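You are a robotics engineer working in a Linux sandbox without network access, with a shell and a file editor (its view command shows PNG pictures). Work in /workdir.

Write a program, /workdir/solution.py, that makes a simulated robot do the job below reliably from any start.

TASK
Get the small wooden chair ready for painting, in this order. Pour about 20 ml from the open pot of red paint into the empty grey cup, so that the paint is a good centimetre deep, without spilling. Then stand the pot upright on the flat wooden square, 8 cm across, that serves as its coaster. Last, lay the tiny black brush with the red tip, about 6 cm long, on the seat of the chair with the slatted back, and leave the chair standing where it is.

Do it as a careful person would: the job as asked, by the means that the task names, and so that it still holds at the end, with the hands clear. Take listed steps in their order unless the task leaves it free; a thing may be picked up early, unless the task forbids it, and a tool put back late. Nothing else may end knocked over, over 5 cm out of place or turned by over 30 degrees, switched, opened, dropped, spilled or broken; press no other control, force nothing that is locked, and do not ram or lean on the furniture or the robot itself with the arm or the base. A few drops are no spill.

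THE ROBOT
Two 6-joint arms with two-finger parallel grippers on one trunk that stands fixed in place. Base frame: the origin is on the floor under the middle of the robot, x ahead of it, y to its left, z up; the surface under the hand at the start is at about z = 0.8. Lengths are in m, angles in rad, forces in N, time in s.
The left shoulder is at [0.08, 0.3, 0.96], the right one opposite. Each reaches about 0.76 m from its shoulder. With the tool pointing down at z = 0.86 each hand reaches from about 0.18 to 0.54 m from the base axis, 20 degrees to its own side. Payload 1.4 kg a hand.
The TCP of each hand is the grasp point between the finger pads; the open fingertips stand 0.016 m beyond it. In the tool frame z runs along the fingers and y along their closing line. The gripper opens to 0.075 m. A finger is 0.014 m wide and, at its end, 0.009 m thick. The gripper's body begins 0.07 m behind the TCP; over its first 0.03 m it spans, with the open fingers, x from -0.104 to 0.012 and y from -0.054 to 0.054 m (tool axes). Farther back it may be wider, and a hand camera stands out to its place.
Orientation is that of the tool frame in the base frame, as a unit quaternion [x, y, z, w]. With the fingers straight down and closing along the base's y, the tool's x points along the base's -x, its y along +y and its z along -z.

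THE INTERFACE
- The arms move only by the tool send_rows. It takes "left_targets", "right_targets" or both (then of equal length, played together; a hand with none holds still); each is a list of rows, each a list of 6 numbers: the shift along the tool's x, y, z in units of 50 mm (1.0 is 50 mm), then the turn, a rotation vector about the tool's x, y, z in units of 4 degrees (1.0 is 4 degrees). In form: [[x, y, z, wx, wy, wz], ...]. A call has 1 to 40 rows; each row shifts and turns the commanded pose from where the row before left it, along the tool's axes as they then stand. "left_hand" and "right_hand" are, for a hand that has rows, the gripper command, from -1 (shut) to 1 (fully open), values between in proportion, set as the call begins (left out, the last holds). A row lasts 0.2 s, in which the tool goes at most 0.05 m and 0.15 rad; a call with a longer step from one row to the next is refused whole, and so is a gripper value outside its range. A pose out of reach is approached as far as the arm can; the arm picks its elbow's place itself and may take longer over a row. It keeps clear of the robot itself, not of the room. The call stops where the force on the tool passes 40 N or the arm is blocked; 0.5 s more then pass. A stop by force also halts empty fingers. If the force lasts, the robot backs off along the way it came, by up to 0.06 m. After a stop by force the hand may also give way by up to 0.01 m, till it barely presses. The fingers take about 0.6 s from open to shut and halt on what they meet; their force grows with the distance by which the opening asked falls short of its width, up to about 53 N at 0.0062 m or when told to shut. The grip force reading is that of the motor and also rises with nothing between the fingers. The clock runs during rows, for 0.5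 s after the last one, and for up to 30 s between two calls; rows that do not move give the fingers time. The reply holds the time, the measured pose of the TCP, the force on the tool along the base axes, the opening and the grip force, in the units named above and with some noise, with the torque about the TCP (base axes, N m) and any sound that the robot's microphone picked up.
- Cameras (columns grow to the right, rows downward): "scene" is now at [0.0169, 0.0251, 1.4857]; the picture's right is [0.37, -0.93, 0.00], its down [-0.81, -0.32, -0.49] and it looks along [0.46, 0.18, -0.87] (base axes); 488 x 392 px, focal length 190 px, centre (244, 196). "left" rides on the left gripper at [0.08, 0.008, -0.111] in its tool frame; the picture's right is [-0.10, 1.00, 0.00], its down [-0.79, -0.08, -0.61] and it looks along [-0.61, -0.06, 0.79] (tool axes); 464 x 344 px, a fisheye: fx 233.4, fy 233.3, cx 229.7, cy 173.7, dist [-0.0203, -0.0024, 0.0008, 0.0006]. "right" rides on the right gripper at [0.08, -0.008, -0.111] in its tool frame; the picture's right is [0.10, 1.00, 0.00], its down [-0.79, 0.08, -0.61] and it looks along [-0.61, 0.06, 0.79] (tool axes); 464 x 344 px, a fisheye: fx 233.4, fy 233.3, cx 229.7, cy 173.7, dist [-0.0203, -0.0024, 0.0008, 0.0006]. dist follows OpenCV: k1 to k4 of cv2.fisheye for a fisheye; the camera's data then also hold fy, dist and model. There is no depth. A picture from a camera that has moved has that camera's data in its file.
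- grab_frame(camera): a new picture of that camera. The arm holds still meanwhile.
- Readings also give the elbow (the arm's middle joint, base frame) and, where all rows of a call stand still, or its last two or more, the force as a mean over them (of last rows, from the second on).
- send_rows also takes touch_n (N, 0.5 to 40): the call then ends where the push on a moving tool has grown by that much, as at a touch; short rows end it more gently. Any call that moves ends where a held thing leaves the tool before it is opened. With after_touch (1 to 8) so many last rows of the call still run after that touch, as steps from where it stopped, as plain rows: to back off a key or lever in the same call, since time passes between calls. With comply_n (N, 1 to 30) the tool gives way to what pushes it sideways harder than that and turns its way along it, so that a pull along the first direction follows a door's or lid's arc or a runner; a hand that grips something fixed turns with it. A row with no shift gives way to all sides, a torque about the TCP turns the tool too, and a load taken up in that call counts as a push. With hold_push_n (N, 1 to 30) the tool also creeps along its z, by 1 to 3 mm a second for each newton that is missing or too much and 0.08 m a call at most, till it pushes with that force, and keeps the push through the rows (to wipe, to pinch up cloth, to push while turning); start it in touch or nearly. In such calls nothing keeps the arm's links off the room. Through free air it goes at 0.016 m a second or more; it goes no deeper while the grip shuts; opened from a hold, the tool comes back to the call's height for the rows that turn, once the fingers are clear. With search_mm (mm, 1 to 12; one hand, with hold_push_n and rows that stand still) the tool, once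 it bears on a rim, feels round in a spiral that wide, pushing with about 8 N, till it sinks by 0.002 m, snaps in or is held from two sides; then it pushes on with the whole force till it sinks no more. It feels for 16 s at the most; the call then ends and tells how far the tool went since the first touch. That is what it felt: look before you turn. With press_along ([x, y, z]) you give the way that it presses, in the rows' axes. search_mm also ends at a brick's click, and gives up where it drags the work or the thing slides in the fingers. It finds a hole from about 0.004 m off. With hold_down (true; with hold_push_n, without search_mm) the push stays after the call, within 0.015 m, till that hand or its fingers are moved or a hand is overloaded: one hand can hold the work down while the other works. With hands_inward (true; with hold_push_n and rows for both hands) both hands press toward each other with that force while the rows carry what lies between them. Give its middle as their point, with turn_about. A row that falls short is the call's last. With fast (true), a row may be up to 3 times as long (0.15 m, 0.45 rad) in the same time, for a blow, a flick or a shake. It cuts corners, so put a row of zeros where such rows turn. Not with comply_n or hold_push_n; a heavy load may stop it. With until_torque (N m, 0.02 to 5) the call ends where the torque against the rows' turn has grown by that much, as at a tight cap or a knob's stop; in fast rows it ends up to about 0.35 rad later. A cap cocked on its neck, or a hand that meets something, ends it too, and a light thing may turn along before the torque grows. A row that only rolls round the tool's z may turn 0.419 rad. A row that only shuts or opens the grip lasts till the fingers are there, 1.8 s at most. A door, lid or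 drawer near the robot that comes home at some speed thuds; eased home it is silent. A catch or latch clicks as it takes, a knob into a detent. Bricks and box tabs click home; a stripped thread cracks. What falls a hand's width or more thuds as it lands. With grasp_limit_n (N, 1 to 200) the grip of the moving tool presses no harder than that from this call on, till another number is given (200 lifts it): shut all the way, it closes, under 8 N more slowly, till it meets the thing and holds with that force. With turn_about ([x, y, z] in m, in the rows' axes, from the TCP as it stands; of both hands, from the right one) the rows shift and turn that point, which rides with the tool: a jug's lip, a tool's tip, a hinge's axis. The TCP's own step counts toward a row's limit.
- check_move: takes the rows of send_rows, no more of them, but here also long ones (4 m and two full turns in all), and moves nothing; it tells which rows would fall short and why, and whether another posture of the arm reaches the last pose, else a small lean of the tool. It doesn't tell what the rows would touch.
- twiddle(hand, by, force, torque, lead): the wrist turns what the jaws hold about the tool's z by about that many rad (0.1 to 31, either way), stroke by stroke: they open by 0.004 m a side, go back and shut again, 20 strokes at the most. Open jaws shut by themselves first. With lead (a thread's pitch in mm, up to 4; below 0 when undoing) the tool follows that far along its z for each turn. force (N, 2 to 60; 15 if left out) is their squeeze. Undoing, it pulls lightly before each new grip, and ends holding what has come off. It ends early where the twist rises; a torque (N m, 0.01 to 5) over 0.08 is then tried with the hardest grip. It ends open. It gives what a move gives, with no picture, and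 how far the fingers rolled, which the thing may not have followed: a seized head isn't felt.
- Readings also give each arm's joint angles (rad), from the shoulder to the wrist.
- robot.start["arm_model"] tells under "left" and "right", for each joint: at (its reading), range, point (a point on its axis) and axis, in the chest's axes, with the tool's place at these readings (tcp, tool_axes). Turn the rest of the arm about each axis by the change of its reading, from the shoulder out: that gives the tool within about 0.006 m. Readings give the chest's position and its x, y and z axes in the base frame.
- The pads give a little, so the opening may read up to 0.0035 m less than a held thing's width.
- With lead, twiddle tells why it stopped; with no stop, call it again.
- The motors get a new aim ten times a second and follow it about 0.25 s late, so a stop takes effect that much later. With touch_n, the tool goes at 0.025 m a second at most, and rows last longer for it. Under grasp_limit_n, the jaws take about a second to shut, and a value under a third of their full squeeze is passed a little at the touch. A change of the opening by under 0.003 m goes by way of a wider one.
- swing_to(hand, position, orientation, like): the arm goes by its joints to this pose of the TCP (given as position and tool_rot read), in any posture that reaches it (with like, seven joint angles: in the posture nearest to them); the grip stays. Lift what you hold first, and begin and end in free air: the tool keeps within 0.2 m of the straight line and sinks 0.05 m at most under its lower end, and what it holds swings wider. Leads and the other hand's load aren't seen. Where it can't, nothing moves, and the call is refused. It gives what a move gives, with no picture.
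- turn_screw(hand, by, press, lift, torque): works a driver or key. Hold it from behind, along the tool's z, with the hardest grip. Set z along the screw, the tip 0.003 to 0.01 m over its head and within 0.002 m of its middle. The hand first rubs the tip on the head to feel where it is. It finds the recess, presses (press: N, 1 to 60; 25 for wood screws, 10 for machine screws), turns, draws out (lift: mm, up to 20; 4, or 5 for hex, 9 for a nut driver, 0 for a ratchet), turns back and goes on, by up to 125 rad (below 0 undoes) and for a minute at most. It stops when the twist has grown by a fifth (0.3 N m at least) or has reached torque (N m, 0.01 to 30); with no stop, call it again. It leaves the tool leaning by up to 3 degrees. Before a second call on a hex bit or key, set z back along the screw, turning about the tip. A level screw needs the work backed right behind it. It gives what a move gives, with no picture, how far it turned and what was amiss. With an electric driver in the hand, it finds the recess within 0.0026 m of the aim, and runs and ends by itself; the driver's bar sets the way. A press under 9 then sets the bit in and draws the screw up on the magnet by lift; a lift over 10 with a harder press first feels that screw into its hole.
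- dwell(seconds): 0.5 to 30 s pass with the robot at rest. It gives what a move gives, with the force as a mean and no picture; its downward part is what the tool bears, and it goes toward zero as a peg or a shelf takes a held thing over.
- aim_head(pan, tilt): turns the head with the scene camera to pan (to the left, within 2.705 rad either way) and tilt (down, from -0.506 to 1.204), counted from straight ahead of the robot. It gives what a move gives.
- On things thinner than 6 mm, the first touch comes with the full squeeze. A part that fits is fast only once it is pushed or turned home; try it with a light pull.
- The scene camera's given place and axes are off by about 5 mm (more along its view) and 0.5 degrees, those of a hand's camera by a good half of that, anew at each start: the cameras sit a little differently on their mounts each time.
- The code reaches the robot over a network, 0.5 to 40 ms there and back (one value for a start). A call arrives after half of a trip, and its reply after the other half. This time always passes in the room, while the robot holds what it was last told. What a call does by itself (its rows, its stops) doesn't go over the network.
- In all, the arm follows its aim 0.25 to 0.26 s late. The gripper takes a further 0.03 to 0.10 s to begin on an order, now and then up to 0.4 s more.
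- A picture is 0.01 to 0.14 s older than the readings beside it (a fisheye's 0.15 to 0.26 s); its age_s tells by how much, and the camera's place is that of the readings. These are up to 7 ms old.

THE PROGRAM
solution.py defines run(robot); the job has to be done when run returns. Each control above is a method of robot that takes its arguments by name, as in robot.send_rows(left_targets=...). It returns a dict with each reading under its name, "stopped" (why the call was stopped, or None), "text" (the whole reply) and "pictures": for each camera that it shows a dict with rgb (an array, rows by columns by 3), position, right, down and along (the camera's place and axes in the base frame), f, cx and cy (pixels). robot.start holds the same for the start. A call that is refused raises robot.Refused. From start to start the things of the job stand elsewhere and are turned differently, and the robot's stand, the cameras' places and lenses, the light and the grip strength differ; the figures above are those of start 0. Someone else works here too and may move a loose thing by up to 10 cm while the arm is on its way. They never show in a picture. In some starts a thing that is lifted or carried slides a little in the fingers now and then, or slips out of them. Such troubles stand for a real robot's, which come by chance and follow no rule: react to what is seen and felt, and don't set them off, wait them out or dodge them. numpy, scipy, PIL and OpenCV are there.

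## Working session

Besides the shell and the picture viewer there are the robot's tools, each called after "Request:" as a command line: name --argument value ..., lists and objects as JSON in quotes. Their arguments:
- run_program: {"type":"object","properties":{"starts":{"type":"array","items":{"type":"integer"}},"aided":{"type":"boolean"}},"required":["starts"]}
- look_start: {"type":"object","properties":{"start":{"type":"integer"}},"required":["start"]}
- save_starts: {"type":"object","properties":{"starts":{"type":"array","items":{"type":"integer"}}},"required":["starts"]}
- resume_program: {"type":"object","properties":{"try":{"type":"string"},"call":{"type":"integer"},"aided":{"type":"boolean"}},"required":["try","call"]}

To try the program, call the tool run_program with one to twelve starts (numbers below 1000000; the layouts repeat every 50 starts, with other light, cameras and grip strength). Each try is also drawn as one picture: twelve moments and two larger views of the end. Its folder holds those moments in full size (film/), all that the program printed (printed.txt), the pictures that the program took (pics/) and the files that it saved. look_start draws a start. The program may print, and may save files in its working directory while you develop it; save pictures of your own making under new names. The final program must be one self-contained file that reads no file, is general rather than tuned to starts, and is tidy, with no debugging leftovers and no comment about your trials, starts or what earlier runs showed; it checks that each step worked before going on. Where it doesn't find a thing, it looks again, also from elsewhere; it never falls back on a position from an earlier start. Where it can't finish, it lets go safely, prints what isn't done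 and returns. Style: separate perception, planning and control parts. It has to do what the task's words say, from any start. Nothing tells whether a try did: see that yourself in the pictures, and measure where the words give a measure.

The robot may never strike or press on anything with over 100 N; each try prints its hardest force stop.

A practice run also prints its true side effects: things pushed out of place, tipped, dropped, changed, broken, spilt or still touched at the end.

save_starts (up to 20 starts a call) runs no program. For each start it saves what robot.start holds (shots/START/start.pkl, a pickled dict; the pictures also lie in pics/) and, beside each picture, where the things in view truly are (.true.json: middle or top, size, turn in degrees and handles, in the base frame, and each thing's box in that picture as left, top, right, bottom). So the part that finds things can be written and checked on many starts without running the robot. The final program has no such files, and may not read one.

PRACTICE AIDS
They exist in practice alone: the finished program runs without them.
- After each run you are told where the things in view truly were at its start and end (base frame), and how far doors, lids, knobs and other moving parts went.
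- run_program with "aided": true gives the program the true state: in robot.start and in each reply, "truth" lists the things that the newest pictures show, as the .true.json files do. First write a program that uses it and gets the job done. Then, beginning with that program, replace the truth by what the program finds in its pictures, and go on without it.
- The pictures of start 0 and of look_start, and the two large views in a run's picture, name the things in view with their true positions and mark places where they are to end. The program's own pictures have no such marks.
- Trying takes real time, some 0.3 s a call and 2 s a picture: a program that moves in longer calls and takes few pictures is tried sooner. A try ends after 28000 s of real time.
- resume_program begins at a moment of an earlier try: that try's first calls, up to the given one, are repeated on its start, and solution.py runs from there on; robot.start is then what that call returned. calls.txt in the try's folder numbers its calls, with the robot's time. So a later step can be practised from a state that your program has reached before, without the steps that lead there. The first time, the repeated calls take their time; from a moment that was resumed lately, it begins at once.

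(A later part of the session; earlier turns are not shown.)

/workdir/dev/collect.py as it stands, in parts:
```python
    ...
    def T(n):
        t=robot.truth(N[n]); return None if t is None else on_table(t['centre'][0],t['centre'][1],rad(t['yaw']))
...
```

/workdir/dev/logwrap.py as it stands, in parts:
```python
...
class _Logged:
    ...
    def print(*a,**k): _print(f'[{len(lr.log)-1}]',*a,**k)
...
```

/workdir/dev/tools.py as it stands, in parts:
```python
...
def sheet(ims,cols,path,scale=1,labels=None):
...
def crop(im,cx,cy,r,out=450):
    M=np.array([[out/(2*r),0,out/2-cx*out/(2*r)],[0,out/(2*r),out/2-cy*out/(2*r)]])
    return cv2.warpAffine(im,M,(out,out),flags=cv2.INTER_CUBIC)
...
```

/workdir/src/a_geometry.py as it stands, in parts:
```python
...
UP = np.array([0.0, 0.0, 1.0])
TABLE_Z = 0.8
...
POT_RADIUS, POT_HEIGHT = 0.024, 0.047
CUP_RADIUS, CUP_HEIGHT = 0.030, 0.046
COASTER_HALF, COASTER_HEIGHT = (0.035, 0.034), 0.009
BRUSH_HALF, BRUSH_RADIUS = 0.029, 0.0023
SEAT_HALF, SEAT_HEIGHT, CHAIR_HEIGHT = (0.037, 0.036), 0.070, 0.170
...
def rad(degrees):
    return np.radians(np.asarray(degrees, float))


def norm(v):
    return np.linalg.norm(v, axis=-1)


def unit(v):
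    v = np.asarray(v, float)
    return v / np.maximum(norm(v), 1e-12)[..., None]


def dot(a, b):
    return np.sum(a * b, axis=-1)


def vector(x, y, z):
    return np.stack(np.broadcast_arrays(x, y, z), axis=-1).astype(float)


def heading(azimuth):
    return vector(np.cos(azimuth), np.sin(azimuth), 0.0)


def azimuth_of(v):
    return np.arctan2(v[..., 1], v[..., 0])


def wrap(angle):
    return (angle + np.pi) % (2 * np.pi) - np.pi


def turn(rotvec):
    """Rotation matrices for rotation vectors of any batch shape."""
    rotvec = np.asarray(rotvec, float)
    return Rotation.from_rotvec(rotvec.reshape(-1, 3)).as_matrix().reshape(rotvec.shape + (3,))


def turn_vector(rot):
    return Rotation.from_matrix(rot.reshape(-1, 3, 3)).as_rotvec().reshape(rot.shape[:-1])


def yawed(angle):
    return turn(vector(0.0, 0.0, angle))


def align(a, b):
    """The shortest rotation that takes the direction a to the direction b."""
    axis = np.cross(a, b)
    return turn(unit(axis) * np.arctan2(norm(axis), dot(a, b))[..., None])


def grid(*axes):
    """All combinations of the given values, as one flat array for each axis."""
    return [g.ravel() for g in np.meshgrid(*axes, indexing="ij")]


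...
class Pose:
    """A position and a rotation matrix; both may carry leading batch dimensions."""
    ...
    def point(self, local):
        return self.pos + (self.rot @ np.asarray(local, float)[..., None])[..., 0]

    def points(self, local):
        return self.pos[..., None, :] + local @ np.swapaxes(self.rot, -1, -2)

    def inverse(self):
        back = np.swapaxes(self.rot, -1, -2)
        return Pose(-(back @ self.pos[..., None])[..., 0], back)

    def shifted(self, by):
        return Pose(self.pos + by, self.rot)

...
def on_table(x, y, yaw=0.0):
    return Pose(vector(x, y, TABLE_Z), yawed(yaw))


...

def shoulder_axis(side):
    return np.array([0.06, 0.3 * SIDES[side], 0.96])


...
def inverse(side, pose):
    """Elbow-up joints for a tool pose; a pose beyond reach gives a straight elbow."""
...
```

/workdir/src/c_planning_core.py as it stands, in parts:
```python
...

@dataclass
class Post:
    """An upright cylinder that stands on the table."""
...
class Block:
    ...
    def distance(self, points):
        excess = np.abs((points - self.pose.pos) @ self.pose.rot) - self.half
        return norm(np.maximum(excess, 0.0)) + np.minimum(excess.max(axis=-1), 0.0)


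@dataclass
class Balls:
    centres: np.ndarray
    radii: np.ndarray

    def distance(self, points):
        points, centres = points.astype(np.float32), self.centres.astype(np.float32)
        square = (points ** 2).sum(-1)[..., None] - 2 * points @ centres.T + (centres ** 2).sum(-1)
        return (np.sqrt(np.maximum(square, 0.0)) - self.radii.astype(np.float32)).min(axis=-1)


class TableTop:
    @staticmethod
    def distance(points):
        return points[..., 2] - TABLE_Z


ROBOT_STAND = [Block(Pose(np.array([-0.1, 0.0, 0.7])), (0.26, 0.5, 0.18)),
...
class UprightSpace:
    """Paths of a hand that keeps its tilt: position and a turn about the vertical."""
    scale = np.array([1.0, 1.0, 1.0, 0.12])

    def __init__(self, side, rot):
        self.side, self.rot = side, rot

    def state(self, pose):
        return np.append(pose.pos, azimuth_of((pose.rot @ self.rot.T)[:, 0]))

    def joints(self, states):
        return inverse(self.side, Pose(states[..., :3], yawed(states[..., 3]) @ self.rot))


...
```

View /workdir/pics/pot.png

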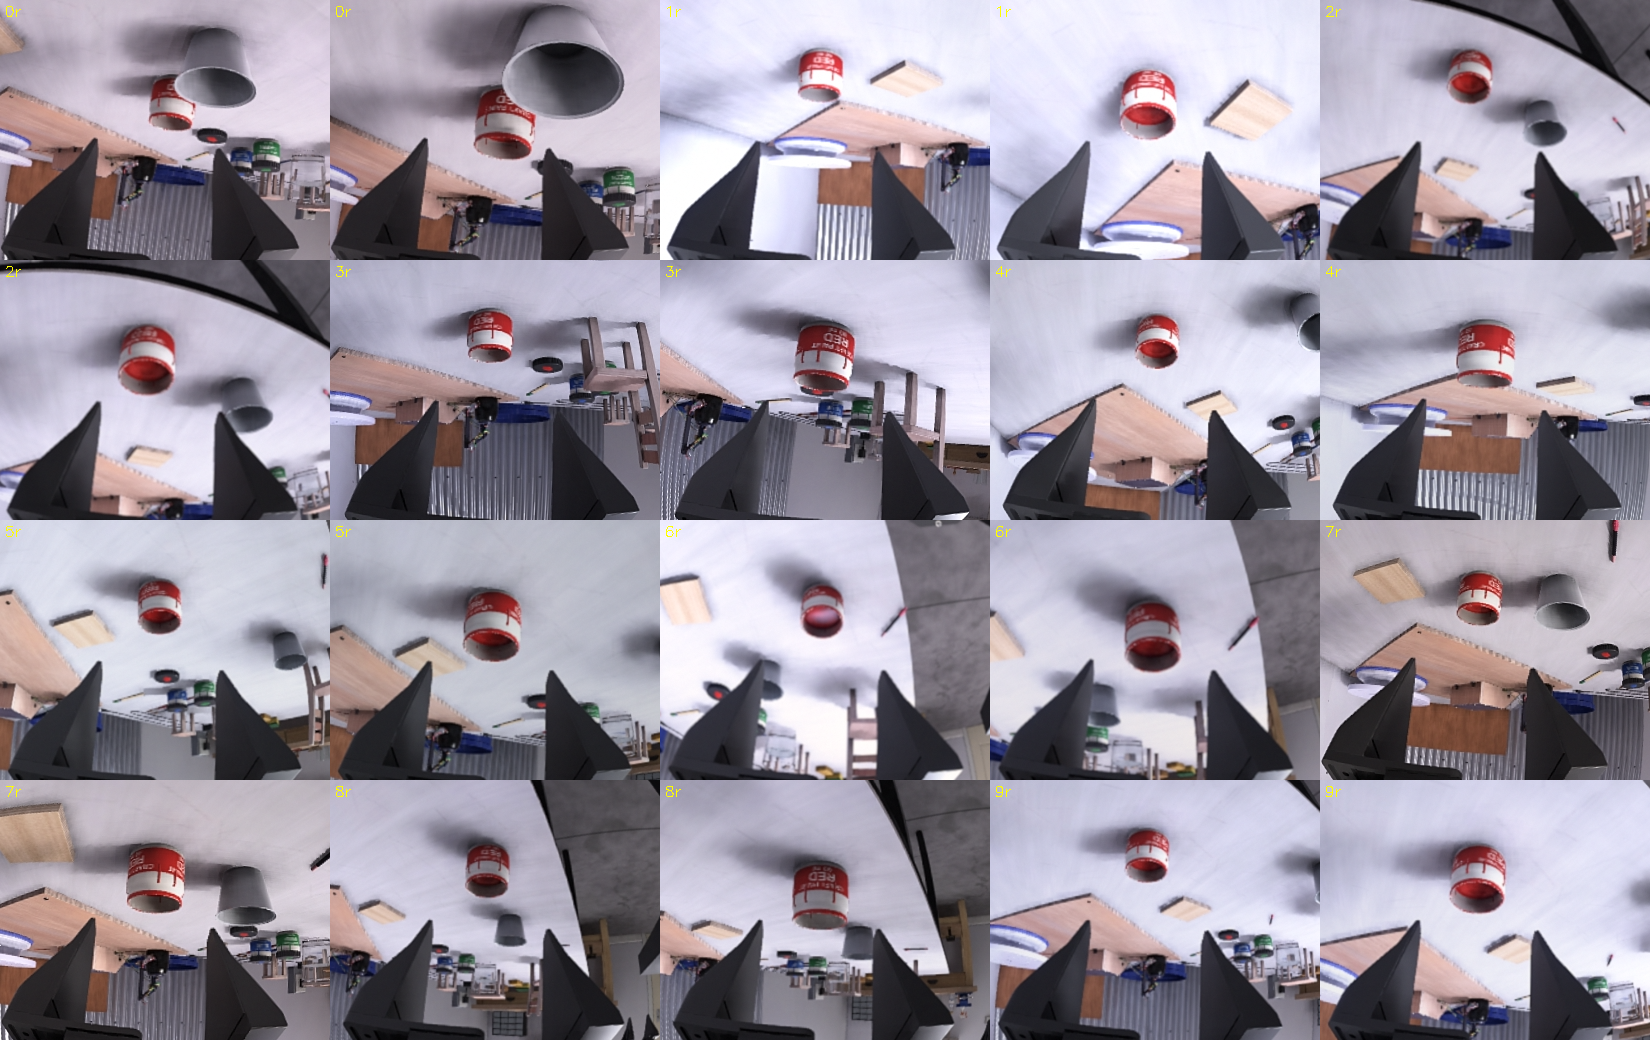

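View /workdir/pics/chair.png

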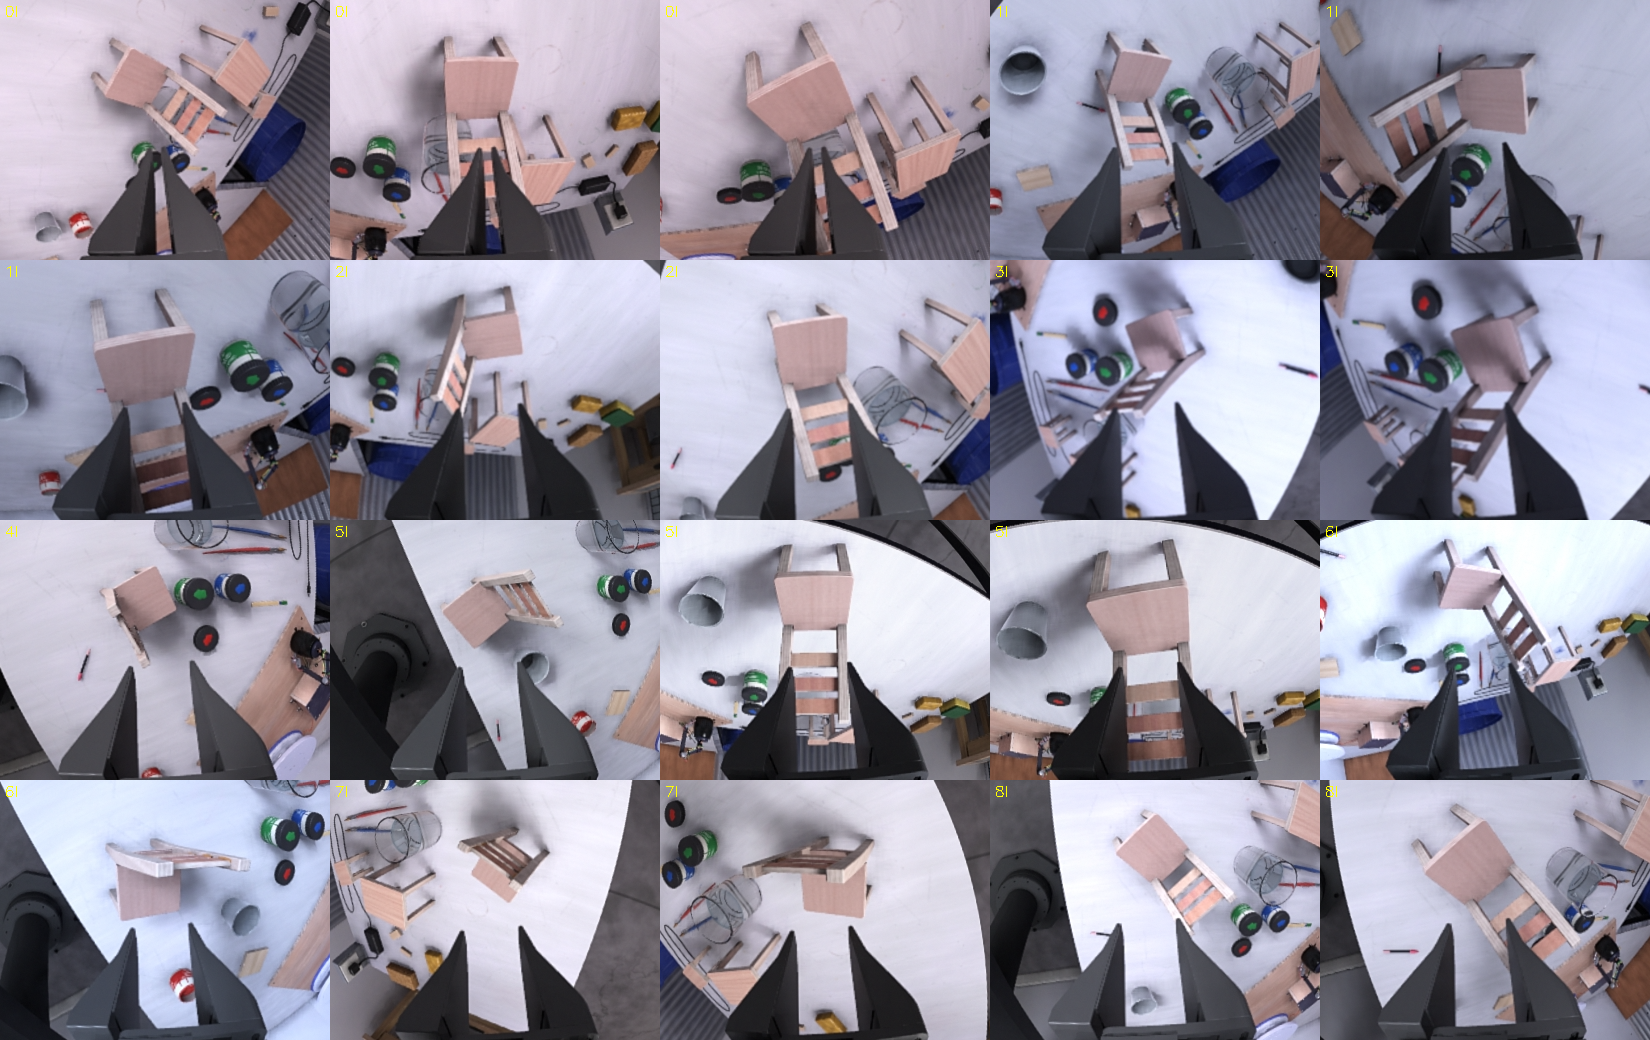

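```bash
cd /workdir; python -c "
from dev.data import *
ims=[];lb=[]
for lab,n in [('cup',10),('coaster',5),('brush',10)]:
    k=0
    for s in D:
        for l,cam,p,r in D[s]['views']:
            if l==lab and k<n and (lab!='coaster' or s%2==0): ims.append(p['rgb'][:200,70:400]); lb.append(f'{s}{cam[0]}'); k+=1
sheet(ims,5,f'pics/a.png',labels=lb)
"
```

```text
(no output)
```

View /workdir/pics/a.png

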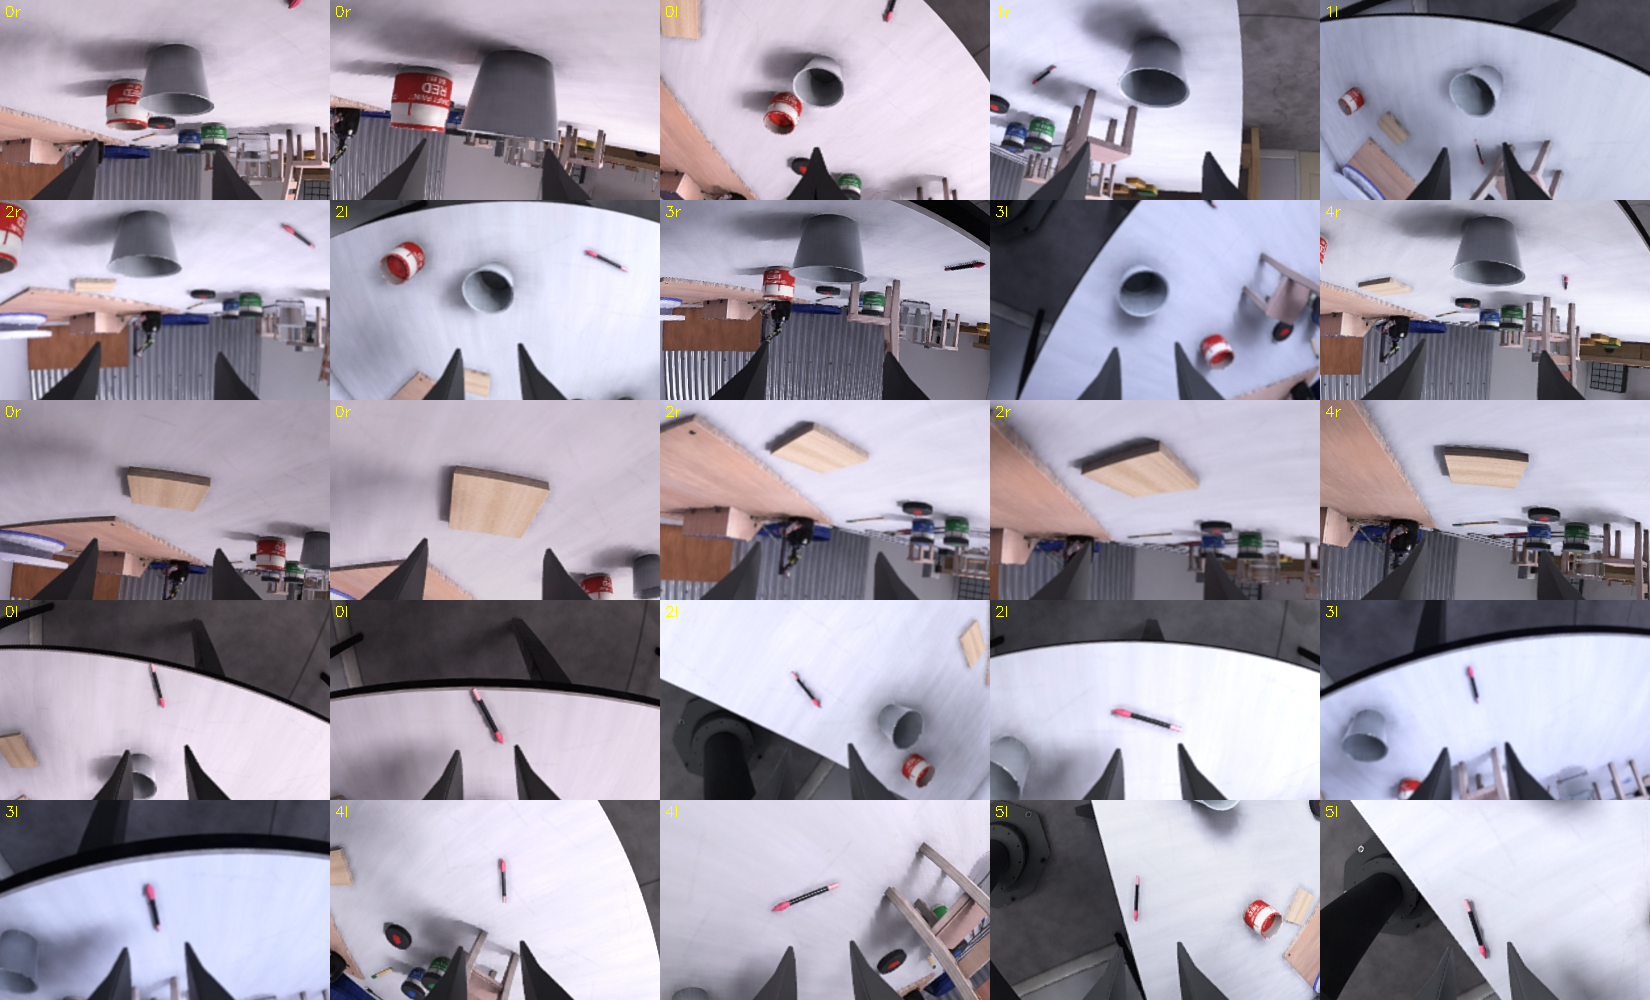

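```bash
cd /workdir; python -c "
from dev.data import *
def v(s,lab,k): return [p for l,c,p,r in D[s]['views'] if l==lab][k]['rgb']
ims=[crop(v(7,'pot',1),226,97,45,500),crop(v(2,'pot',1),217,98,45,500),crop(v(0,'pot',1),304,62,70,500),crop(v(4,'brush',1),215,96,45,500),crop(v(5,'chair',1),226,120,105,500),crop(v(2,'chair',0),215,100,90,500)]
sheet(ims,3,f'pics/a.png')
"
```

```text
(no output)
```

View /workdir/pics/a.png

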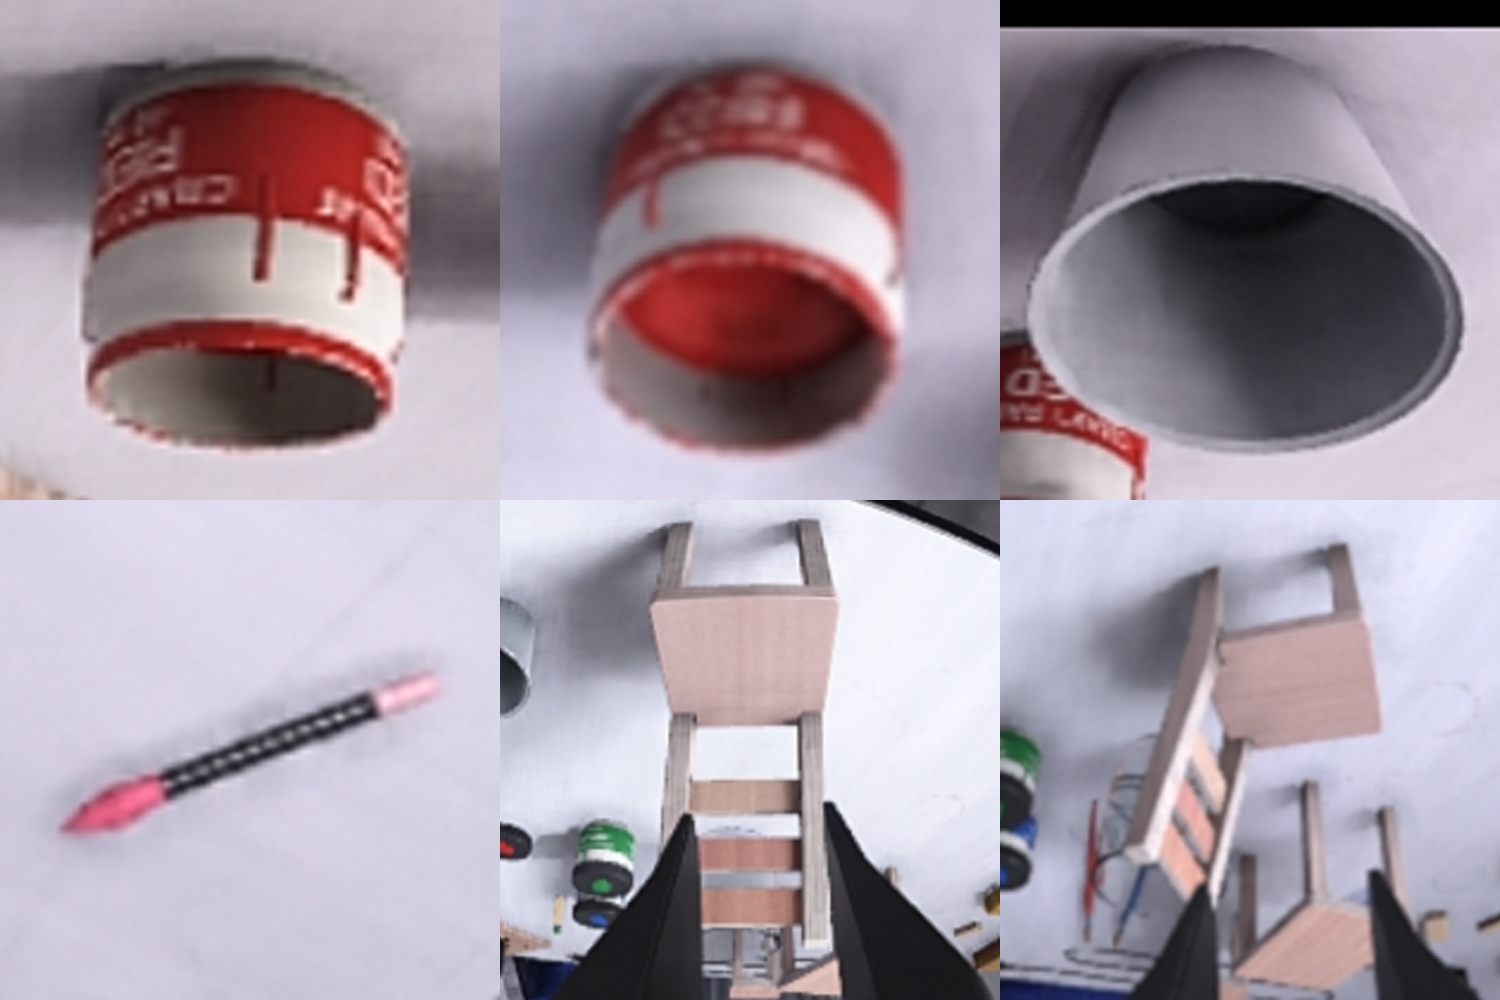

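```bash
cd /workdir; cat > src/b_perception.py <<'E'


# ======================================================================================
# Perception: outline models of the things, sought in and fitted to the pictures
# ======================================================================================

# Colour contrasts, as weights on red, green and blue after dividing by the table's colour.
DARK = -np.ones(3) / 3
RED = np.array([1.0, -1.0, 0.0])
WARM = np.array([1.0, 0.0, -1.0])


def table_points(step, x=(0.26, 0.80), y=(-0.42, 0.54)):
    return vector(*grid(np.arange(*x, step), np.arange(*y, step)), TABLE_Z)


class Picture:
    """A camera picture with its geometry; `screens` are balls that may hide things."""

    def __init__(self, shot, screens=None):
        axes = np.array([shot["right"], shot["down"], shot["along"]]).T
        self.camera = Pose(np.array(shot["position"]), Rotation.from_matrix(axes).as_matrix())
        self.focal = np.array([shot["f"], shot.get("fy", shot["f"])])
        self.centre = np.array([shot["cx"], shot["cy"]])
        self.lens = shot.get("dist")
        self.screens = screens
        self.colours = shot["rgb"].astype(np.float32)
        table = table_points(0.015)
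        samples = self.sample(self.project(table[self.shows(table)]))
        bright = samples[samples.min(axis=1) >= np.median(samples.min(axis=1))]
        self.colours /= np.median(bright, axis=0)

    def project(self, points):
        local = (points - self.camera.pos) @ self.camera.rot
        if self.lens is None:
            flat = local[..., :2] / np.maximum(local[..., 2:], 1e-3)
        else:
            angle = np.arctan2(norm(local[..., :2]), local[..., 2])
            bent = angle * np.polyval([*self.lens[::-1], 1.0], angle ** 2)
            flat = unit(local[..., :2]) * bent[..., None]
        return self.centre + self.focal * flat

    def pixel_size(self, point):
        return norm(point - self.camera.pos) / self.focal[0]

    def sample(self, pixels, image=None):
        image = self.colours if image is None else image
        count = pixels.size // 2
        padded = np.resize(pixels.astype(np.float32), (count // 1024 + 1, 1024, 2))
        values = cv2.remap(image, padded, None, cv2.INTER_LINEAR, borderMode=cv2.BORDER_REPLICATE)
        return values.reshape((-1,) + image.shape[2:])[:count].reshape(
            pixels.shape[:-1] + image.shape[2:])

    def shows(self, points):
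        """Which points lie inside the picture with no screen in front of them."""
        pixels = self.project(points)
        seen = ((pixels > 2) & (pixels < np.array(self.colours.shape[1::-1]) - 3)).all(axis=-1)
        seen &= self.lens is None or norm(pixels - self.centre) < 0.98 * self.focal[0]
        if self.screens is not None:
            seen &= ~self.screens.hide(points, self.camera.pos)
        return seen


def edge(points, inward, contrast, eye):
    """Outline samples: the point, the way across the edge, and the contrast that rises that way."""
    across = unit(np.cross(np.gradient(points, axis=0), points - eye))
    across *= np.sign(dot(across, inward))[:, None]
    return np.hstack([points, across, np.broadcast_to(contrast, points.shape)])


def arc(radius, height, middle, half_span, count=16):
    return radius * heading(middle + np.linspace(-half_span, half_span, count)) + height * UP


def grazing_angle(radius, height, flare, eye):
    """How far round from the eye's side a round wall, widening upward by `flare`, is seen."""
    return np.arccos(np.clip((radius + flare * (eye[2] - height)) / norm(eye[:2]), -1.0, 1.0))


def pot_outline(eye):
    """The red label, the red neck ring and the far side of the rim."""
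    facing, half = azimuth_of(eye), grazing_angle(POT_RADIUS, 0.0, 0.0, eye)
    parts = [edge(arc(POT_RADIUS, POT_LABEL[0], facing, 0.8 * half), UP, 4 * RED, eye),
             edge(arc(POT_RADIUS, POT_LABEL[1], facing, 0.8 * half), -UP, 4 * RED, eye),
             edge(arc(POT_NECK[0], POT_NECK[1], facing, 0.8 * half), UP, 4 * RED, eye)]
    rim = arc(POT_NECK[0], POT_HEIGHT, facing + np.pi, np.pi - half, 20)
    parts.append(edge(rim, POT_HEIGHT * UP - rim, 4 * RED + 2 * DARK, eye))
    for outward in heading(facing + np.array([-half, half])):
        side = POT_RADIUS * outward + np.linspace(0.007, 0.024, 10)[:, None] * UP
        parts.append(edge(side, -outward, 4 * RED, eye))
    return parts


def cup_outline(eye):
    """The dark opening, the far side of the rim, and the tapering wall."""
    flare = (CUP_RADIUS - CUP_FOOT) / CUP_HEIGHT
    facing, half = azimuth_of(eye), grazing_angle(CUP_FOOT, 0.0, flare, eye)
    rims = [arc(CUP_RADIUS - CUP_WALL, CUP_HEIGHT, facing + k * np.pi / 3, np.pi / 7, 10)
            for k in (-1, 0, 1)]
    rims += [arc(CUP_RADIUS, CUP_HEIGHT, facing + k * np.pi / 3, np.pi / 7, 10) for k in (2, 3, 4)]
    parts = [edge(rim, CUP_HEIGHT * UP - rim, 5 * DARK, eye) for rim in rims]
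    if half > 0.7:
        heights = np.linspace(0.006, 0.04, 10)[:, None]
        parts += [edge((CUP_FOOT + flare * heights) * outward + heights * UP, -outward, 5 * DARK, eye)
                  for outward in heading(facing + np.array([-half, half]))]
    return parts


def coaster_outline(eye):
    """The four sides of the top face."""
    corners = vector([1, -1, -1, 1], [1, 1, -1, -1], 1) * (COASTER_HALF + (COASTER_HEIGHT,))
    share = np.linspace(0.08, 0.92, 14)[:, None]
    return [edge(a + share * (b - a), -(a + b) * [1, 1, 0], 9 * WARM, eye)
            for a, b in zip(corners, np.roll(corners, 1, axis=0))]


def brush_outline(eye):
    """Both sides and both ends of the black handle, and the red tip, which points along x."""
    ahead, middle = np.array([1.0, 0.0, 0.0]), BRUSH_RADIUS * UP
    aside = BRUSH_RADIUS * unit(np.cross(ahead, eye))
    handle = np.linspace(BRUSH_HANDLE[0] + 0.002, BRUSH_HANDLE[1] - 0.002, 12)[:, None] * ahead
    tip = np.linspace(BRUSH_HANDLE[1] + 0.003, BRUSH_HALF - 0.007, 4)[:, None] * ahead
    span = np.linspace(-0.4, 0.4, 4)[:, None] * aside
    parts = [edge(middle + handle + s * aside, -s * aside, 4 * DARK, eye) for s in (-1, 1)]
    parts.append(np.vstack([edge(middle + tip + 1.2 * s * aside, -s * aside, 6 * RED, eye)
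                            for s in (-1, 1)]))
    parts.append(np.vstack([edge(middle + BRUSH_HANDLE[0] * ahead + span, ahead, 4 * DARK, eye),
                            edge(middle + BRUSH_HANDLE[1] * ahead + span, ahead, 6 * RED, eye)]))
    return parts


def beam(start, end, half_x, half_y):
    start, end = np.array(start), np.array(end)
    return Block(Pose((start + end) / 2, align(UP, unit(end - start))),
                 (half_x, half_y, norm(end - start) / 2))


def chair_timbers(P=dict(sx=.036,sy=.036,st=.007,fx=.029,fy=.029,lw=.004,b0=-.036,b1=-.032,b2=-.048,by=.031,pw=.004,pd=.004,s0=.105,s1=.13,s2=.155,sh=.006)):
    """The seat, the legs and the back, each as a list of blocks; the chair faces along x."""
    seat = [beam((0, 0, SEAT_HEIGHT - P['st']), (0, 0, SEAT_HEIGHT), P['sx'],P['sy'])]
    legs, back = [], []
    for s in (-1, 1):
        legs.append(beam((P['fx'], s * P['fy'], 0), (P['fx'], s * P['fy'], SEAT_HEIGHT - P['st']), P['lw'], P['lw']))
        legs.append(beam((P['b0'], s * P['by'], 0), (P['b1'], s * P['by'], SEAT_HEIGHT), P['pd'], P['pw']))
        back.append(beam((P['b1'], s * P['by'], SEAT_HEIGHT), (P['b2'], s * P['by'], CHAIR_HEIGHT), P['pd'], P['pw']))
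    for z in (P['s0'],P['s1'],P['s2']):
        ends = [(np.interp(h, [SEAT_HEIGHT, CHAIR_HEIGHT], [P['b1'], P['b2']]), 0, h) for h in (z - P['sh'], z + P['sh'])]
        back.append(beam(*ends, 0.0015, P['by']))
    return seat, legs, back


def chair_outline(eye):
    """The silhouette of the seat, of the legs and of the back."""
    groups = chair_timbers()
    blocks = sum(groups, [])
    parts = []
    for group in groups:
        samples = np.vstack([edge(line, block.pose.pos - line, 7 * WARM + 1.5 * DARK, eye)
                             for block in group for line in block.ridges(0.006)])
        beside = samples[:, :3] - 0.004 * norm(eye) * samples[:, 3:6]
        parts.append(samples[~np.any([block.hide(beside, eye) for block in blocks], axis=0)])
    return parts
E
python - <<'E'
s=open('/workdir/src/c_planning_core.py').read()
a=s.index('@dataclass\nclass Post'); b=s.index('class TableTop')
shapes=s[a:b]
s=s[:a]+s[b:]
open('/workdir/src/c_planning_core.py','w').write(s)
shapes=shapes.replace('''        return norm(np.maximum(excess, 0.0)) + np.minimum(excess.max(axis=-1), 0.0)
''','''        return norm(np.maximum(excess, 0.0)) + np.minimum(excess.max(axis=-1), 0.0)

    def hide(self, points, eye):
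        """Which of the lines of sight through the points meet the block."""
        origin, rays = (eye - self.pose.pos) @ self.pose.rot, (points - eye) @ self.pose.rot
        middle, half = -origin / (rays + 1e-12), np.abs(self.half / (rays + 1e-12))
        return (middle - half).max(axis=-1) < (middle + half).min(axis=-1)

    def ridges(self, spacing):
        """Rows of points along those of the block's edges that are long enough."""
        for axis, a, b in itertools.product(range(3), (-1, 1), (-1, 1)):
            count = int(2 * self.half[axis] / spacing)
            if count > 1:
                signs = vector(np.linspace(-1, 1, 2 * count + 1)[1::2], a, b)
                yield self.pose.points(np.roll(signs, axis, axis=1) * self.half)
''').replace('''.astype(np.float32)).min(axis=-1)
''','''.astype(np.float32)).min(axis=-1)

    def hide(self, points, eye):
        """Which of the points have a ball between them and the eye."""
        centres = self.centres - eye
        along = unit(points - eye) @ centres.T
        met = (dot(centres, centres) - along ** 2 < self.radii ** 2) & (along > self.radii)
        return (met & (along < norm(points - eye)[..., None])).any(axis=-1)
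''')
g=open('/workdir/src/a_geometry.py').read()
g=g.replace('def shoulder_axis(side):',shapes+'def shoulder_axis(side):')
g=g.replace('''CUP_RADIUS, CUP_HEIGHT = 0.030, 0.046
''','''POT_LABEL, POT_NECK = (0.004, 0.027), (0.023, 0.043)
CUP_RADIUS, CUP_HEIGHT, CUP_FOOT, CUP_WALL = 0.030, 0.046, 0.022, 0.002
''').replace("BRUSH_HALF, BRUSH_RADIUS = 0.029, 0.0023","BRUSH_HALF, BRUSH_RADIUS, BRUSH_HANDLE = 0.029, 0.0023, (-0.019, 0.013)")
open('/workdir/src/a_geometry.py','w').write(g)
E
cat > src/b2_fit.py <<'E'


@dataclass
class Model:
    """How a kind of thing looks. `mark` is a point of it whose colour passes `likely`."""
    name: str
    outline: callable
    yaws: np.ndarray
    mark: tuple
    likely: callable
    least_score: float


@dataclass
class Sighting:
    pose: Pose
    score: float
    visible: float


def edge_response(picture, pixels, normals, contrast):
    return dot(picture.sample(pixels + normals) - picture.sample(pixels - normals), contrast)


def in_picture(picture, pose, samples):
    """Pixels of the outline samples, and the unit steps across the edges there."""
    pixels = picture.project(pose.points(samples[:, :3]))
    beside = picture.project(pose.points(samples[:, :3] + 0.0005 * samples[:, 3:6]))
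    return pixels, unit(beside - pixels)


def visible_outline(picture, model, pose):
    """The outline's samples that the picture shows, their parts' numbers, and their share."""
    parts = model.outline(pose.inverse().point(picture.camera.pos))
    samples = np.vstack(parts)
    numbers = np.repeat(np.arange(len(parts)), [len(part) for part in parts])
    seen = picture.shows(pose.points(samples[:, :3]))
    return samples[seen], numbers[seen], seen.mean()


def outline_score(responses, numbers):
    """From 0 to 1; high only where every part of the outline lies on a matching edge."""
    means = [np.tanh(responses[..., numbers == n]).mean(axis=-1) for n in np.unique(numbers)]
    return np.exp(np.mean(np.log(np.maximum(means, 0.0) + 0.1), axis=0)) - 0.1


def judge(picture, model, pose):
    samples, numbers, share = visible_outline(picture, model, pose)
    if share < 0.2:
        return Sighting(pose, 0.0, share)
    pixels, normals = in_picture(picture, pose, samples)
    responses = edge_response(picture, pixels, 1.2 * normals, samples[:, 6:])
    return Sighting(pose, outline_score(responses, numbers), share)


def fit(picture, model, pose, spread, prior=None, reaches=(5, 4, 3, 2, 2, 2)):
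    """Pulls the outline onto the nearest matching edges. `spread` tells how far the pose
    may differ from the prior: along x, y and z, and in turns about them."""
    prior = prior or pose
    for reach in reaches:
        samples, _, share = visible_outline(picture, model, pose)
        if share < 0.2:
            break
        pixels, normals = in_picture(picture, pose, samples)
        offsets = np.arange(-reach, reach + 0.1, 0.25)
        probes = pixels + offsets[:, None, None] * normals
        responses = edge_response(picture, probes, normals, samples[:, 6:])
        best = np.argmax(responses * np.exp(-0.5 * (offsets[:, None] / reach) ** 2), axis=0)
        near = np.abs(offsets[:, None] - offsets[best]) <= 1.0
        mass = near * np.maximum(responses, 1e-3) ** 4
        found = (mass * offsets[:, None]).sum(axis=0) / mass.sum(axis=0)
        trust = np.tanh(np.maximum(responses[best, np.arange(len(best))], 0.0))

        pivot = pose.point(model.mark)
        nudges = 1e-4 * np.eye(6)
        nudged = Pose(pivot + nudges[:, :3], turn(nudges[:, 3:])) @ pose.shifted(-pivot)
        slopes = dot(picture.project(nudged.points(samples[:, :3])) - pixels, normals).T / 1e-4
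        drift = np.concatenate([pivot - prior.point(model.mark), turn_vector(pose.rot @ prior.rot.T)])
        step, stiffness = np.zeros(6), 1 / np.square(spread)
        for _ in range(4):
            weights = trust / (1 + ((found - slopes @ step) / (0.3 * reach)) ** 2)
            step = np.linalg.solve(slopes.T @ (weights[:, None] * slopes) + np.diag(stiffness),
                                   slopes.T @ (weights * found) - stiffness * drift)
        pose = Pose(pivot + step[:3], turn(step[3:])) @ pose.shifted(-pivot)
    return judge(picture, model, pose)


def search(picture, model, places, spread, yaws=None, candidates=6):
    """Tries the outline at all places and yaws, fits the best few, and returns them best first."""
    marks = places + model.mark[2] * UP
    places = places[picture.shows(marks) & model.likely(picture.sample(picture.project(marks)))]
    if not len(places):
        return []
    eye = picture.camera.pos
    middle = np.median(places, axis=0)
    bearings = azimuth_of(eye - places) - azimuth_of(eye - middle)
    width = np.clip(0.002 / picture.pixel_size(middle), 1.2, 3.0)
    trials = []
    for yaw in model.yaws if yaws is None else yaws:
        parts = model.outline(yawed(-yaw) @ (eye - middle))
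        parts = [part[::len(part) // 25 + 1] for part in parts]
        samples = np.vstack(parts)
        numbers = np.repeat(np.arange(len(parts)), [len(part) for part in parts])
        pixels, normals = in_picture(picture, Pose(places, yawed(yaw + bearings)), samples)
        scores = outline_score(edge_response(picture, pixels, width * normals, samples[:, 6:]), numbers)
        trials.append(np.column_stack([scores, places, yaw + bearings]))
    trials = np.vstack(trials)
    sightings = []
    while len(trials) and len(sightings) < candidates:
        best = trials[np.argmax(trials[:, 0])]
        sightings.append(fit(picture, model, Pose(best[1:4], yawed(best[4])), spread,
                             reaches=(1.5 * width + 0.2,) * 3 + (2, 2)))
        apart = norm(trials[:, 1:4] - best[1:4]) + 0.03 * np.abs(wrap(trials[:, 4] - best[4]))
        trials = trials[apart > 0.02]
    return sorted(sightings, key=lambda s: -s.score * min(s.visible + 0.3, 1.0))


POT = Model("pot", pot_outline, rad([0]), (0, 0, 0.025), lambda c: c @ (RED + DARK) > -0.9, 0.4)
CUP = Model("cup", cup_outline, rad([0]), (0, 0, CUP_HEIGHT), lambda c: c @ DARK > -0.85, 0.4)
COASTER = Model("coaster", coaster_outline, rad(np.arange(0, 90, 10)), (0, 0, COASTER_HEIGHT),
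                lambda c: c @ WARM > 0.05, 0.4)
BRUSH = Model("brush", brush_outline, rad(np.arange(0, 360, 10)), (0, 0, BRUSH_RADIUS),
              lambda c: c @ DARK > -0.88, 0.4)
CHAIR = Model("chair", chair_outline, rad(np.arange(0, 360, 12)), (0, 0, SEAT_HEIGHT),
              lambda c: c @ WARM > 0.06, 0.4)

ON_TABLE = np.array([0.05, 0.05, 1e-5, 1e-4, 1e-4, 1.0])
FROM_HAND = np.array([0.03, 0.03, 0.012, 0.06, 0.06, 0.5])
E
cat > dev/lib.py <<'E'
from tools import *
import sys,time,glob
for f in sorted(glob.glob('/workdir/src/[a-e]*.py')): exec(compile(open(f).read(),f,'exec'))
NAMES={'pot':'pot of red paint','cup':'paint mixing cup','coaster':'seat blank','brush':'stubby brush','chair':'small wooden chair'}
MODELS={m.name:m for m in (POT,CUP,COASTER,BRUSH,CHAIR)}
def tpose(T,n):
    t=T.get(NAMES[n])
    if t is None: return None
    p=on_table(t['centre'][0],t['centre'][1],rad(t['yaw']))
    return p@Pose(np.zeros(3),yawed(np.pi/2))@Pose(np.array([.007,0,0])) if n=='chair' else p
def overlay(shot,items,centre=None,r=50,out=300,pic=None):
    pic=pic or Picture(shot)
    c=pic.project(items[0][1].point(items[0][0].mark) if centre is None else centre)
    im=crop(shot['rgb'],c[0],c[1],r,out).copy(); k=out/(2*r)
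    for (m,pose),col in zip(items,[(0,255,0),(0,160,255),(255,255,0),(255,0,255),(0,255,255)]*3):
        s,_,_=visible_outline(pic,m,pose)
        if len(s):
            for u in (pic.project(pose.points(s[:,:3]))-c)*k+out/2: cv2.circle(im,(int(round(u[0])),int(round(u[1]))),1,col,-1)
    return im
np.set_printoptions(precision=3,suppress=True,linewidth=170)
E
cat > dev/p1.py <<'E'
from dev.lib import *
from dev.data import D
for n,m in MODELS.items():
    for s in D:
        pic=Picture(D[s]['scene']); t0=time.time(); r=search(pic,m,table_points(0.004),ON_TABLE); tp=tpose(D[s]['truth'],n)
        e=[norm(x.pose.pos-tp.pos) for x in r]
        oth=[x for x,d in zip(r,e) if d>.02]
        print(n,s,'err',np.round((r[0].pose.pos-tp.pos)[:2]*1000,1),'yaw',round(np.degrees(wrap(r[0].pose.yaw-tp.yaw))),'score %.2f'%r[0].score,'right %.2f'%max([x.score for x,d in zip(r,e) if d<=.02]+[0]),'other',(round(oth[0].score,2),oth[0].pose.pos[:2]) if oth else None,'%.1fs'%(time.time()-t0))
E
python dev/p1.py
```

```text
Traceback (most recent call last):
  File "/workdir/dev/p1.py", line 1, in <module>
    from dev.lib import *
  File "/workdir/dev/lib.py", line 3, in <module>
    for f in sorted(glob.glob('/workdir/src/[a-e]*.py')): exec(compile(open(f).read(),f,'exec'))
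                                                          ~~~~^^^^^^^^^^^^^^^^^^^^^^^^^^^^^^^^^^
  File "/workdir/src/b2_fit.py", line 118, in <module>
    POT = Model("pot", pot_outline, rad([0]), (0, 0, 0.025), lambda c: c @ (RED + DARK) > -0.9, 0.4)
                       ^^^^^^^^^^^
NameError: name 'pot_outline' is not defined
```

```bash
cd /workdir; mv src/b_perception.py src/b1_outlines.py; python dev/p1.py
```

```text
pot 0 err [ 2.8 13.6] yaw 87 score 0.51 right 0.51 other (np.float64(0.22), array([0.735, 0.507])) 1.1s
pot 1 err [-4.6 -9.5] yaw -24 score 0.49 right 0.49 other (np.float64(0.18), array([ 0.602, -0.244])) 0.7s
pot 2 err [-0.5 10.1] yaw 173 score 0.48 right 0.48 other (np.float64(0.22), array([ 0.382, -0.105])) 0.8s
pot 3 err [2.2 8.2] yaw -53 score 0.48 right 0.48 other (np.float64(0.19), array([0.677, 0.103])) 0.7s
pot 4 err [-1.9  6.9] yaw 141 score 0.43 right 0.43 other (np.float64(0.18), array([ 0.566, -0.151])) 0.6s
pot 5 err [3.3 4.1] yaw 127 score 0.47 right 0.47 other (np.float64(0.18), array([ 0.584, -0.149])) 0.7s
pot 6 err [-2.9  0.7] yaw 98 score 0.44 right 0.44 other (np.float64(0.14), array([0.464, 0.037])) 0.7s
pot 7 err [2.4 1.1] yaw 25 score 0.55 right 0.55 other (np.float64(0.17), array([ 0.641, -0.026])) 0.9s
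pot 8 err [  1.1 -10.8] yaw -99 score 0.48 right 0.48 other (np.float64(0.18), array([ 0.398, -0.133])) 0.9s
pot 9 err [2.8 0.1] yaw -40 score 0.38 right 0.38 other (np.float64(0.15), array([ 0.53 , -0.208])) 0.8s
pot 10 err [0.  9.2] yaw -62 score 0.54 right 0.54 other (np.float64(0.2), array([ 0.432, -0.156])) 0.6s
cup 0 err [262.  203.5] yaw -121 score 0.83 right 0.40 other (np.float64(0.83), array([0.755, 0.259])) 0.4s
cup 1 err [328.8  97.9] yaw 118 score 0.89 right 0.44 other (np.float64(0.89), array([0.795, 0.186])) 0.4s
cup 2 err [305.6 251.6] yaw -64 score 0.86 right 0.37 other (np.float64(0.86), array([0.745, 0.252])) 0.5s
cup 3 err [353.6 197.7] yaw 59 score 0.86 right 0.43 other (np.float64(0.86), array([0.804, 0.304])) 0.5s
cup 4 err [297.  240.6] yaw -7 score 0.83 right 0.41 other (np.float64(0.83), array([0.74 , 0.253])) 0.5s
cup 5 err [298.7  78.6] yaw -10 score 0.85 right 0.27 other (np.float64(0.85), array([0.753, 0.144])) 0.6s
cup 6 err [183.9 117.4] yaw 76 score 0.88 right 0.41 other (np.float64(0.88), array([0.749, 0.245])) 0.5s
cup 7 err [121.4 226.3] yaw -91 score 0.79 right 0.00 other (np.float64(0.79), array([0.713, 0.291])) 0.6s
cup 8 err [282.3 182.4] yaw 84 score 0.90 right 0.38 other (np.float64(0.9), array([0.742, 0.232])) 0.6s
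cup 9 err [355.3 156. ] yaw -55 score 0.89 right 0.44 other (np.float64(0.89), array([0.749, 0.193])) 0.6s
cup 10 err [143.6 189.5] yaw -99 score 0.93 right 0.00 other (np.float64(0.93), array([0.745, 0.203])) 0.5s
coaster 0 err [-0.9 12.9] yaw -1 score 0.93 right 0.93 other (np.float64(0.61), array([0.598, 0.457])) 0.8s
coaster 1 err [-5.9 -7.1] yaw -89 score 0.79 right 0.79 other (np.float64(0.51), array([ 0.575, -0.233])) 1.1s
coaster 2 err [-5.8 10.3] yaw 90 score 0.88 right 0.88 other (np.float64(0.63), array([0.561, 0.432])) 0.9s
coaster 3 err [-2.6  6.3] yaw -1 score 0.92 right 0.92 other (np.float64(0.65), array([0.643, 0.094])) 1.7s
coaster 4 err [-145.6 -117.4] yaw 70 score 0.49 right 0.42 other (np.float64(0.49), array([ 0.541, -0.14 ])) 0.6s
coaster 5 err [-1.2  1. ] yaw -90 score 0.79 right 0.79 other (np.float64(0.6), array([0.431, 0.206])) 0.7s
coaster 6 err [-3.9 -0.9] yaw 0 score 0.87 right 0.87 other None 1.2s
coaster 7 err [0.6 0.3] yaw -179 score 0.94 right 0.94 other (np.float64(0.59), array([ 0.615, -0.026])) 0.4s
coaster 8 err [ -3.1 -10.8] yaw 180 score 0.92 right 0.92 other (np.float64(0.69), array([0.505, 0.418])) 0.7s
coaster 9 err [-1.4 -0.5] yaw -179 score 0.80 right 0.80 other (np.float64(0.36), array([ 0.499, -0.204])) 0.6s
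coaster 10 err [-4.2 11.9] yaw 90 score 0.93 right 0.93 other (np.float64(0.52), array([ 0.465, -0.16 ])) 1.0s
brush 0 err [ 0.7 13.3] yaw 2 score 0.66 right 0.66 other (np.float64(0.59), array([0.54 , 0.457])) 7.9s
brush 1 err [-2.9 -7.6] yaw 0 score 0.58 right 0.58 other (np.float64(0.51), array([0.563, 0.188])) 6.7s
brush 2 err [-0.9  7.9] yaw -2 score 0.67 right 0.67 other (np.float64(0.54), array([0.647, 0.423])) 6.9s
brush 3 err [-1.7  9.3] yaw 2 score 0.65 right 0.65 other (np.float64(0.55), array([0.587, 0.266])) 6.2s
brush 4 err [-6.9  6.7] yaw -1 score 0.56 right 0.56 other (np.float64(0.44), array([0.538, 0.286])) 5.0s
brush 5 err [2.8 4.1] yaw 0 score 0.54 right 0.54 other (np.float64(0.39), array([0.531, 0.265])) 6.1s
brush 6 err [-2.2  1.2] yaw 1 score 0.59 right 0.59 other (np.float64(0.44), array([0.409, 0.258])) 6.2s
brush 7 err [ 0.1 -2.1] yaw 0 score 0.80 right 0.80 other (np.float64(0.53), array([0.638, 0.471])) 7.6s
brush 8 err [197.4 182.8] yaw -138 score 0.62 right 0.46 other (np.float64(0.62), array([0.597, 0.412])) 7.8s
brush 9 err [3.1 0.7] yaw 1 score 0.63 right 0.63 other (np.float64(0.55), array([0.507, 0.295])) 6.8s
brush 10 err [-2.8  6.9] yaw -2 score 0.56 right 0.56 other (np.float64(0.46), array([0.401, 0.334])) 6.8s
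chair 0 err [ 4.7 16.6] yaw -3 score 0.55 right 0.55 other (np.float64(0.34), array([0.788, 0.503])) 5.8s
chair 1 err [-4.5 -7.4] yaw -4 score 0.40 right 0.40 other (np.float64(0.26), array([0.691, 0.169])) 4.4s
chair 2 err [-3.2  5.9] yaw 1 score 0.59 right 0.59 other (np.float64(0.34), array([0.776, 0.491])) 4.3s
chair 3 err [4.4 6.7] yaw 0 score 0.54 right 0.54 other (np.float64(0.3), array([0.793, 0.521])) 6.8s
chair 4 err [-8.3  7.5] yaw 11 score 0.44 right 0.44 other (np.float64(0.34), array([0.742, 0.477])) 3.5s
chair 5 err [3.5 1.8] yaw 1 score 0.53 right 0.53 other (np.float64(0.42), array([0.438, 0.204])) 3.8s
chair 6 err [-0.5  2.4] yaw 1 score 0.47 right 0.47 other (np.float64(0.36), array([ 0.549, -0.04 ])) 6.3s
chair 7 err [-4.7 -6.1] yaw 1 score 0.60 right 0.60 other (np.float64(0.37), array([0.771, 0.501])) 3.7s
chair 8 err [ -5.4 -13.3] yaw 0 score 0.64 right 0.64 other (np.float64(0.55), array([0.466, 0.37 ])) 4.4s
chair 9 err [ 1.6 -3.4] yaw 0 score 0.66 right 0.66 other (np.float64(0.32), array([0.764, 0.421])) 4.4s
chair 10 err [  95.7 -578.4] yaw -90 score 0.40 right 0.39 other (np.float64(0.4), array([ 0.529, -0.247])) 5.2s
```

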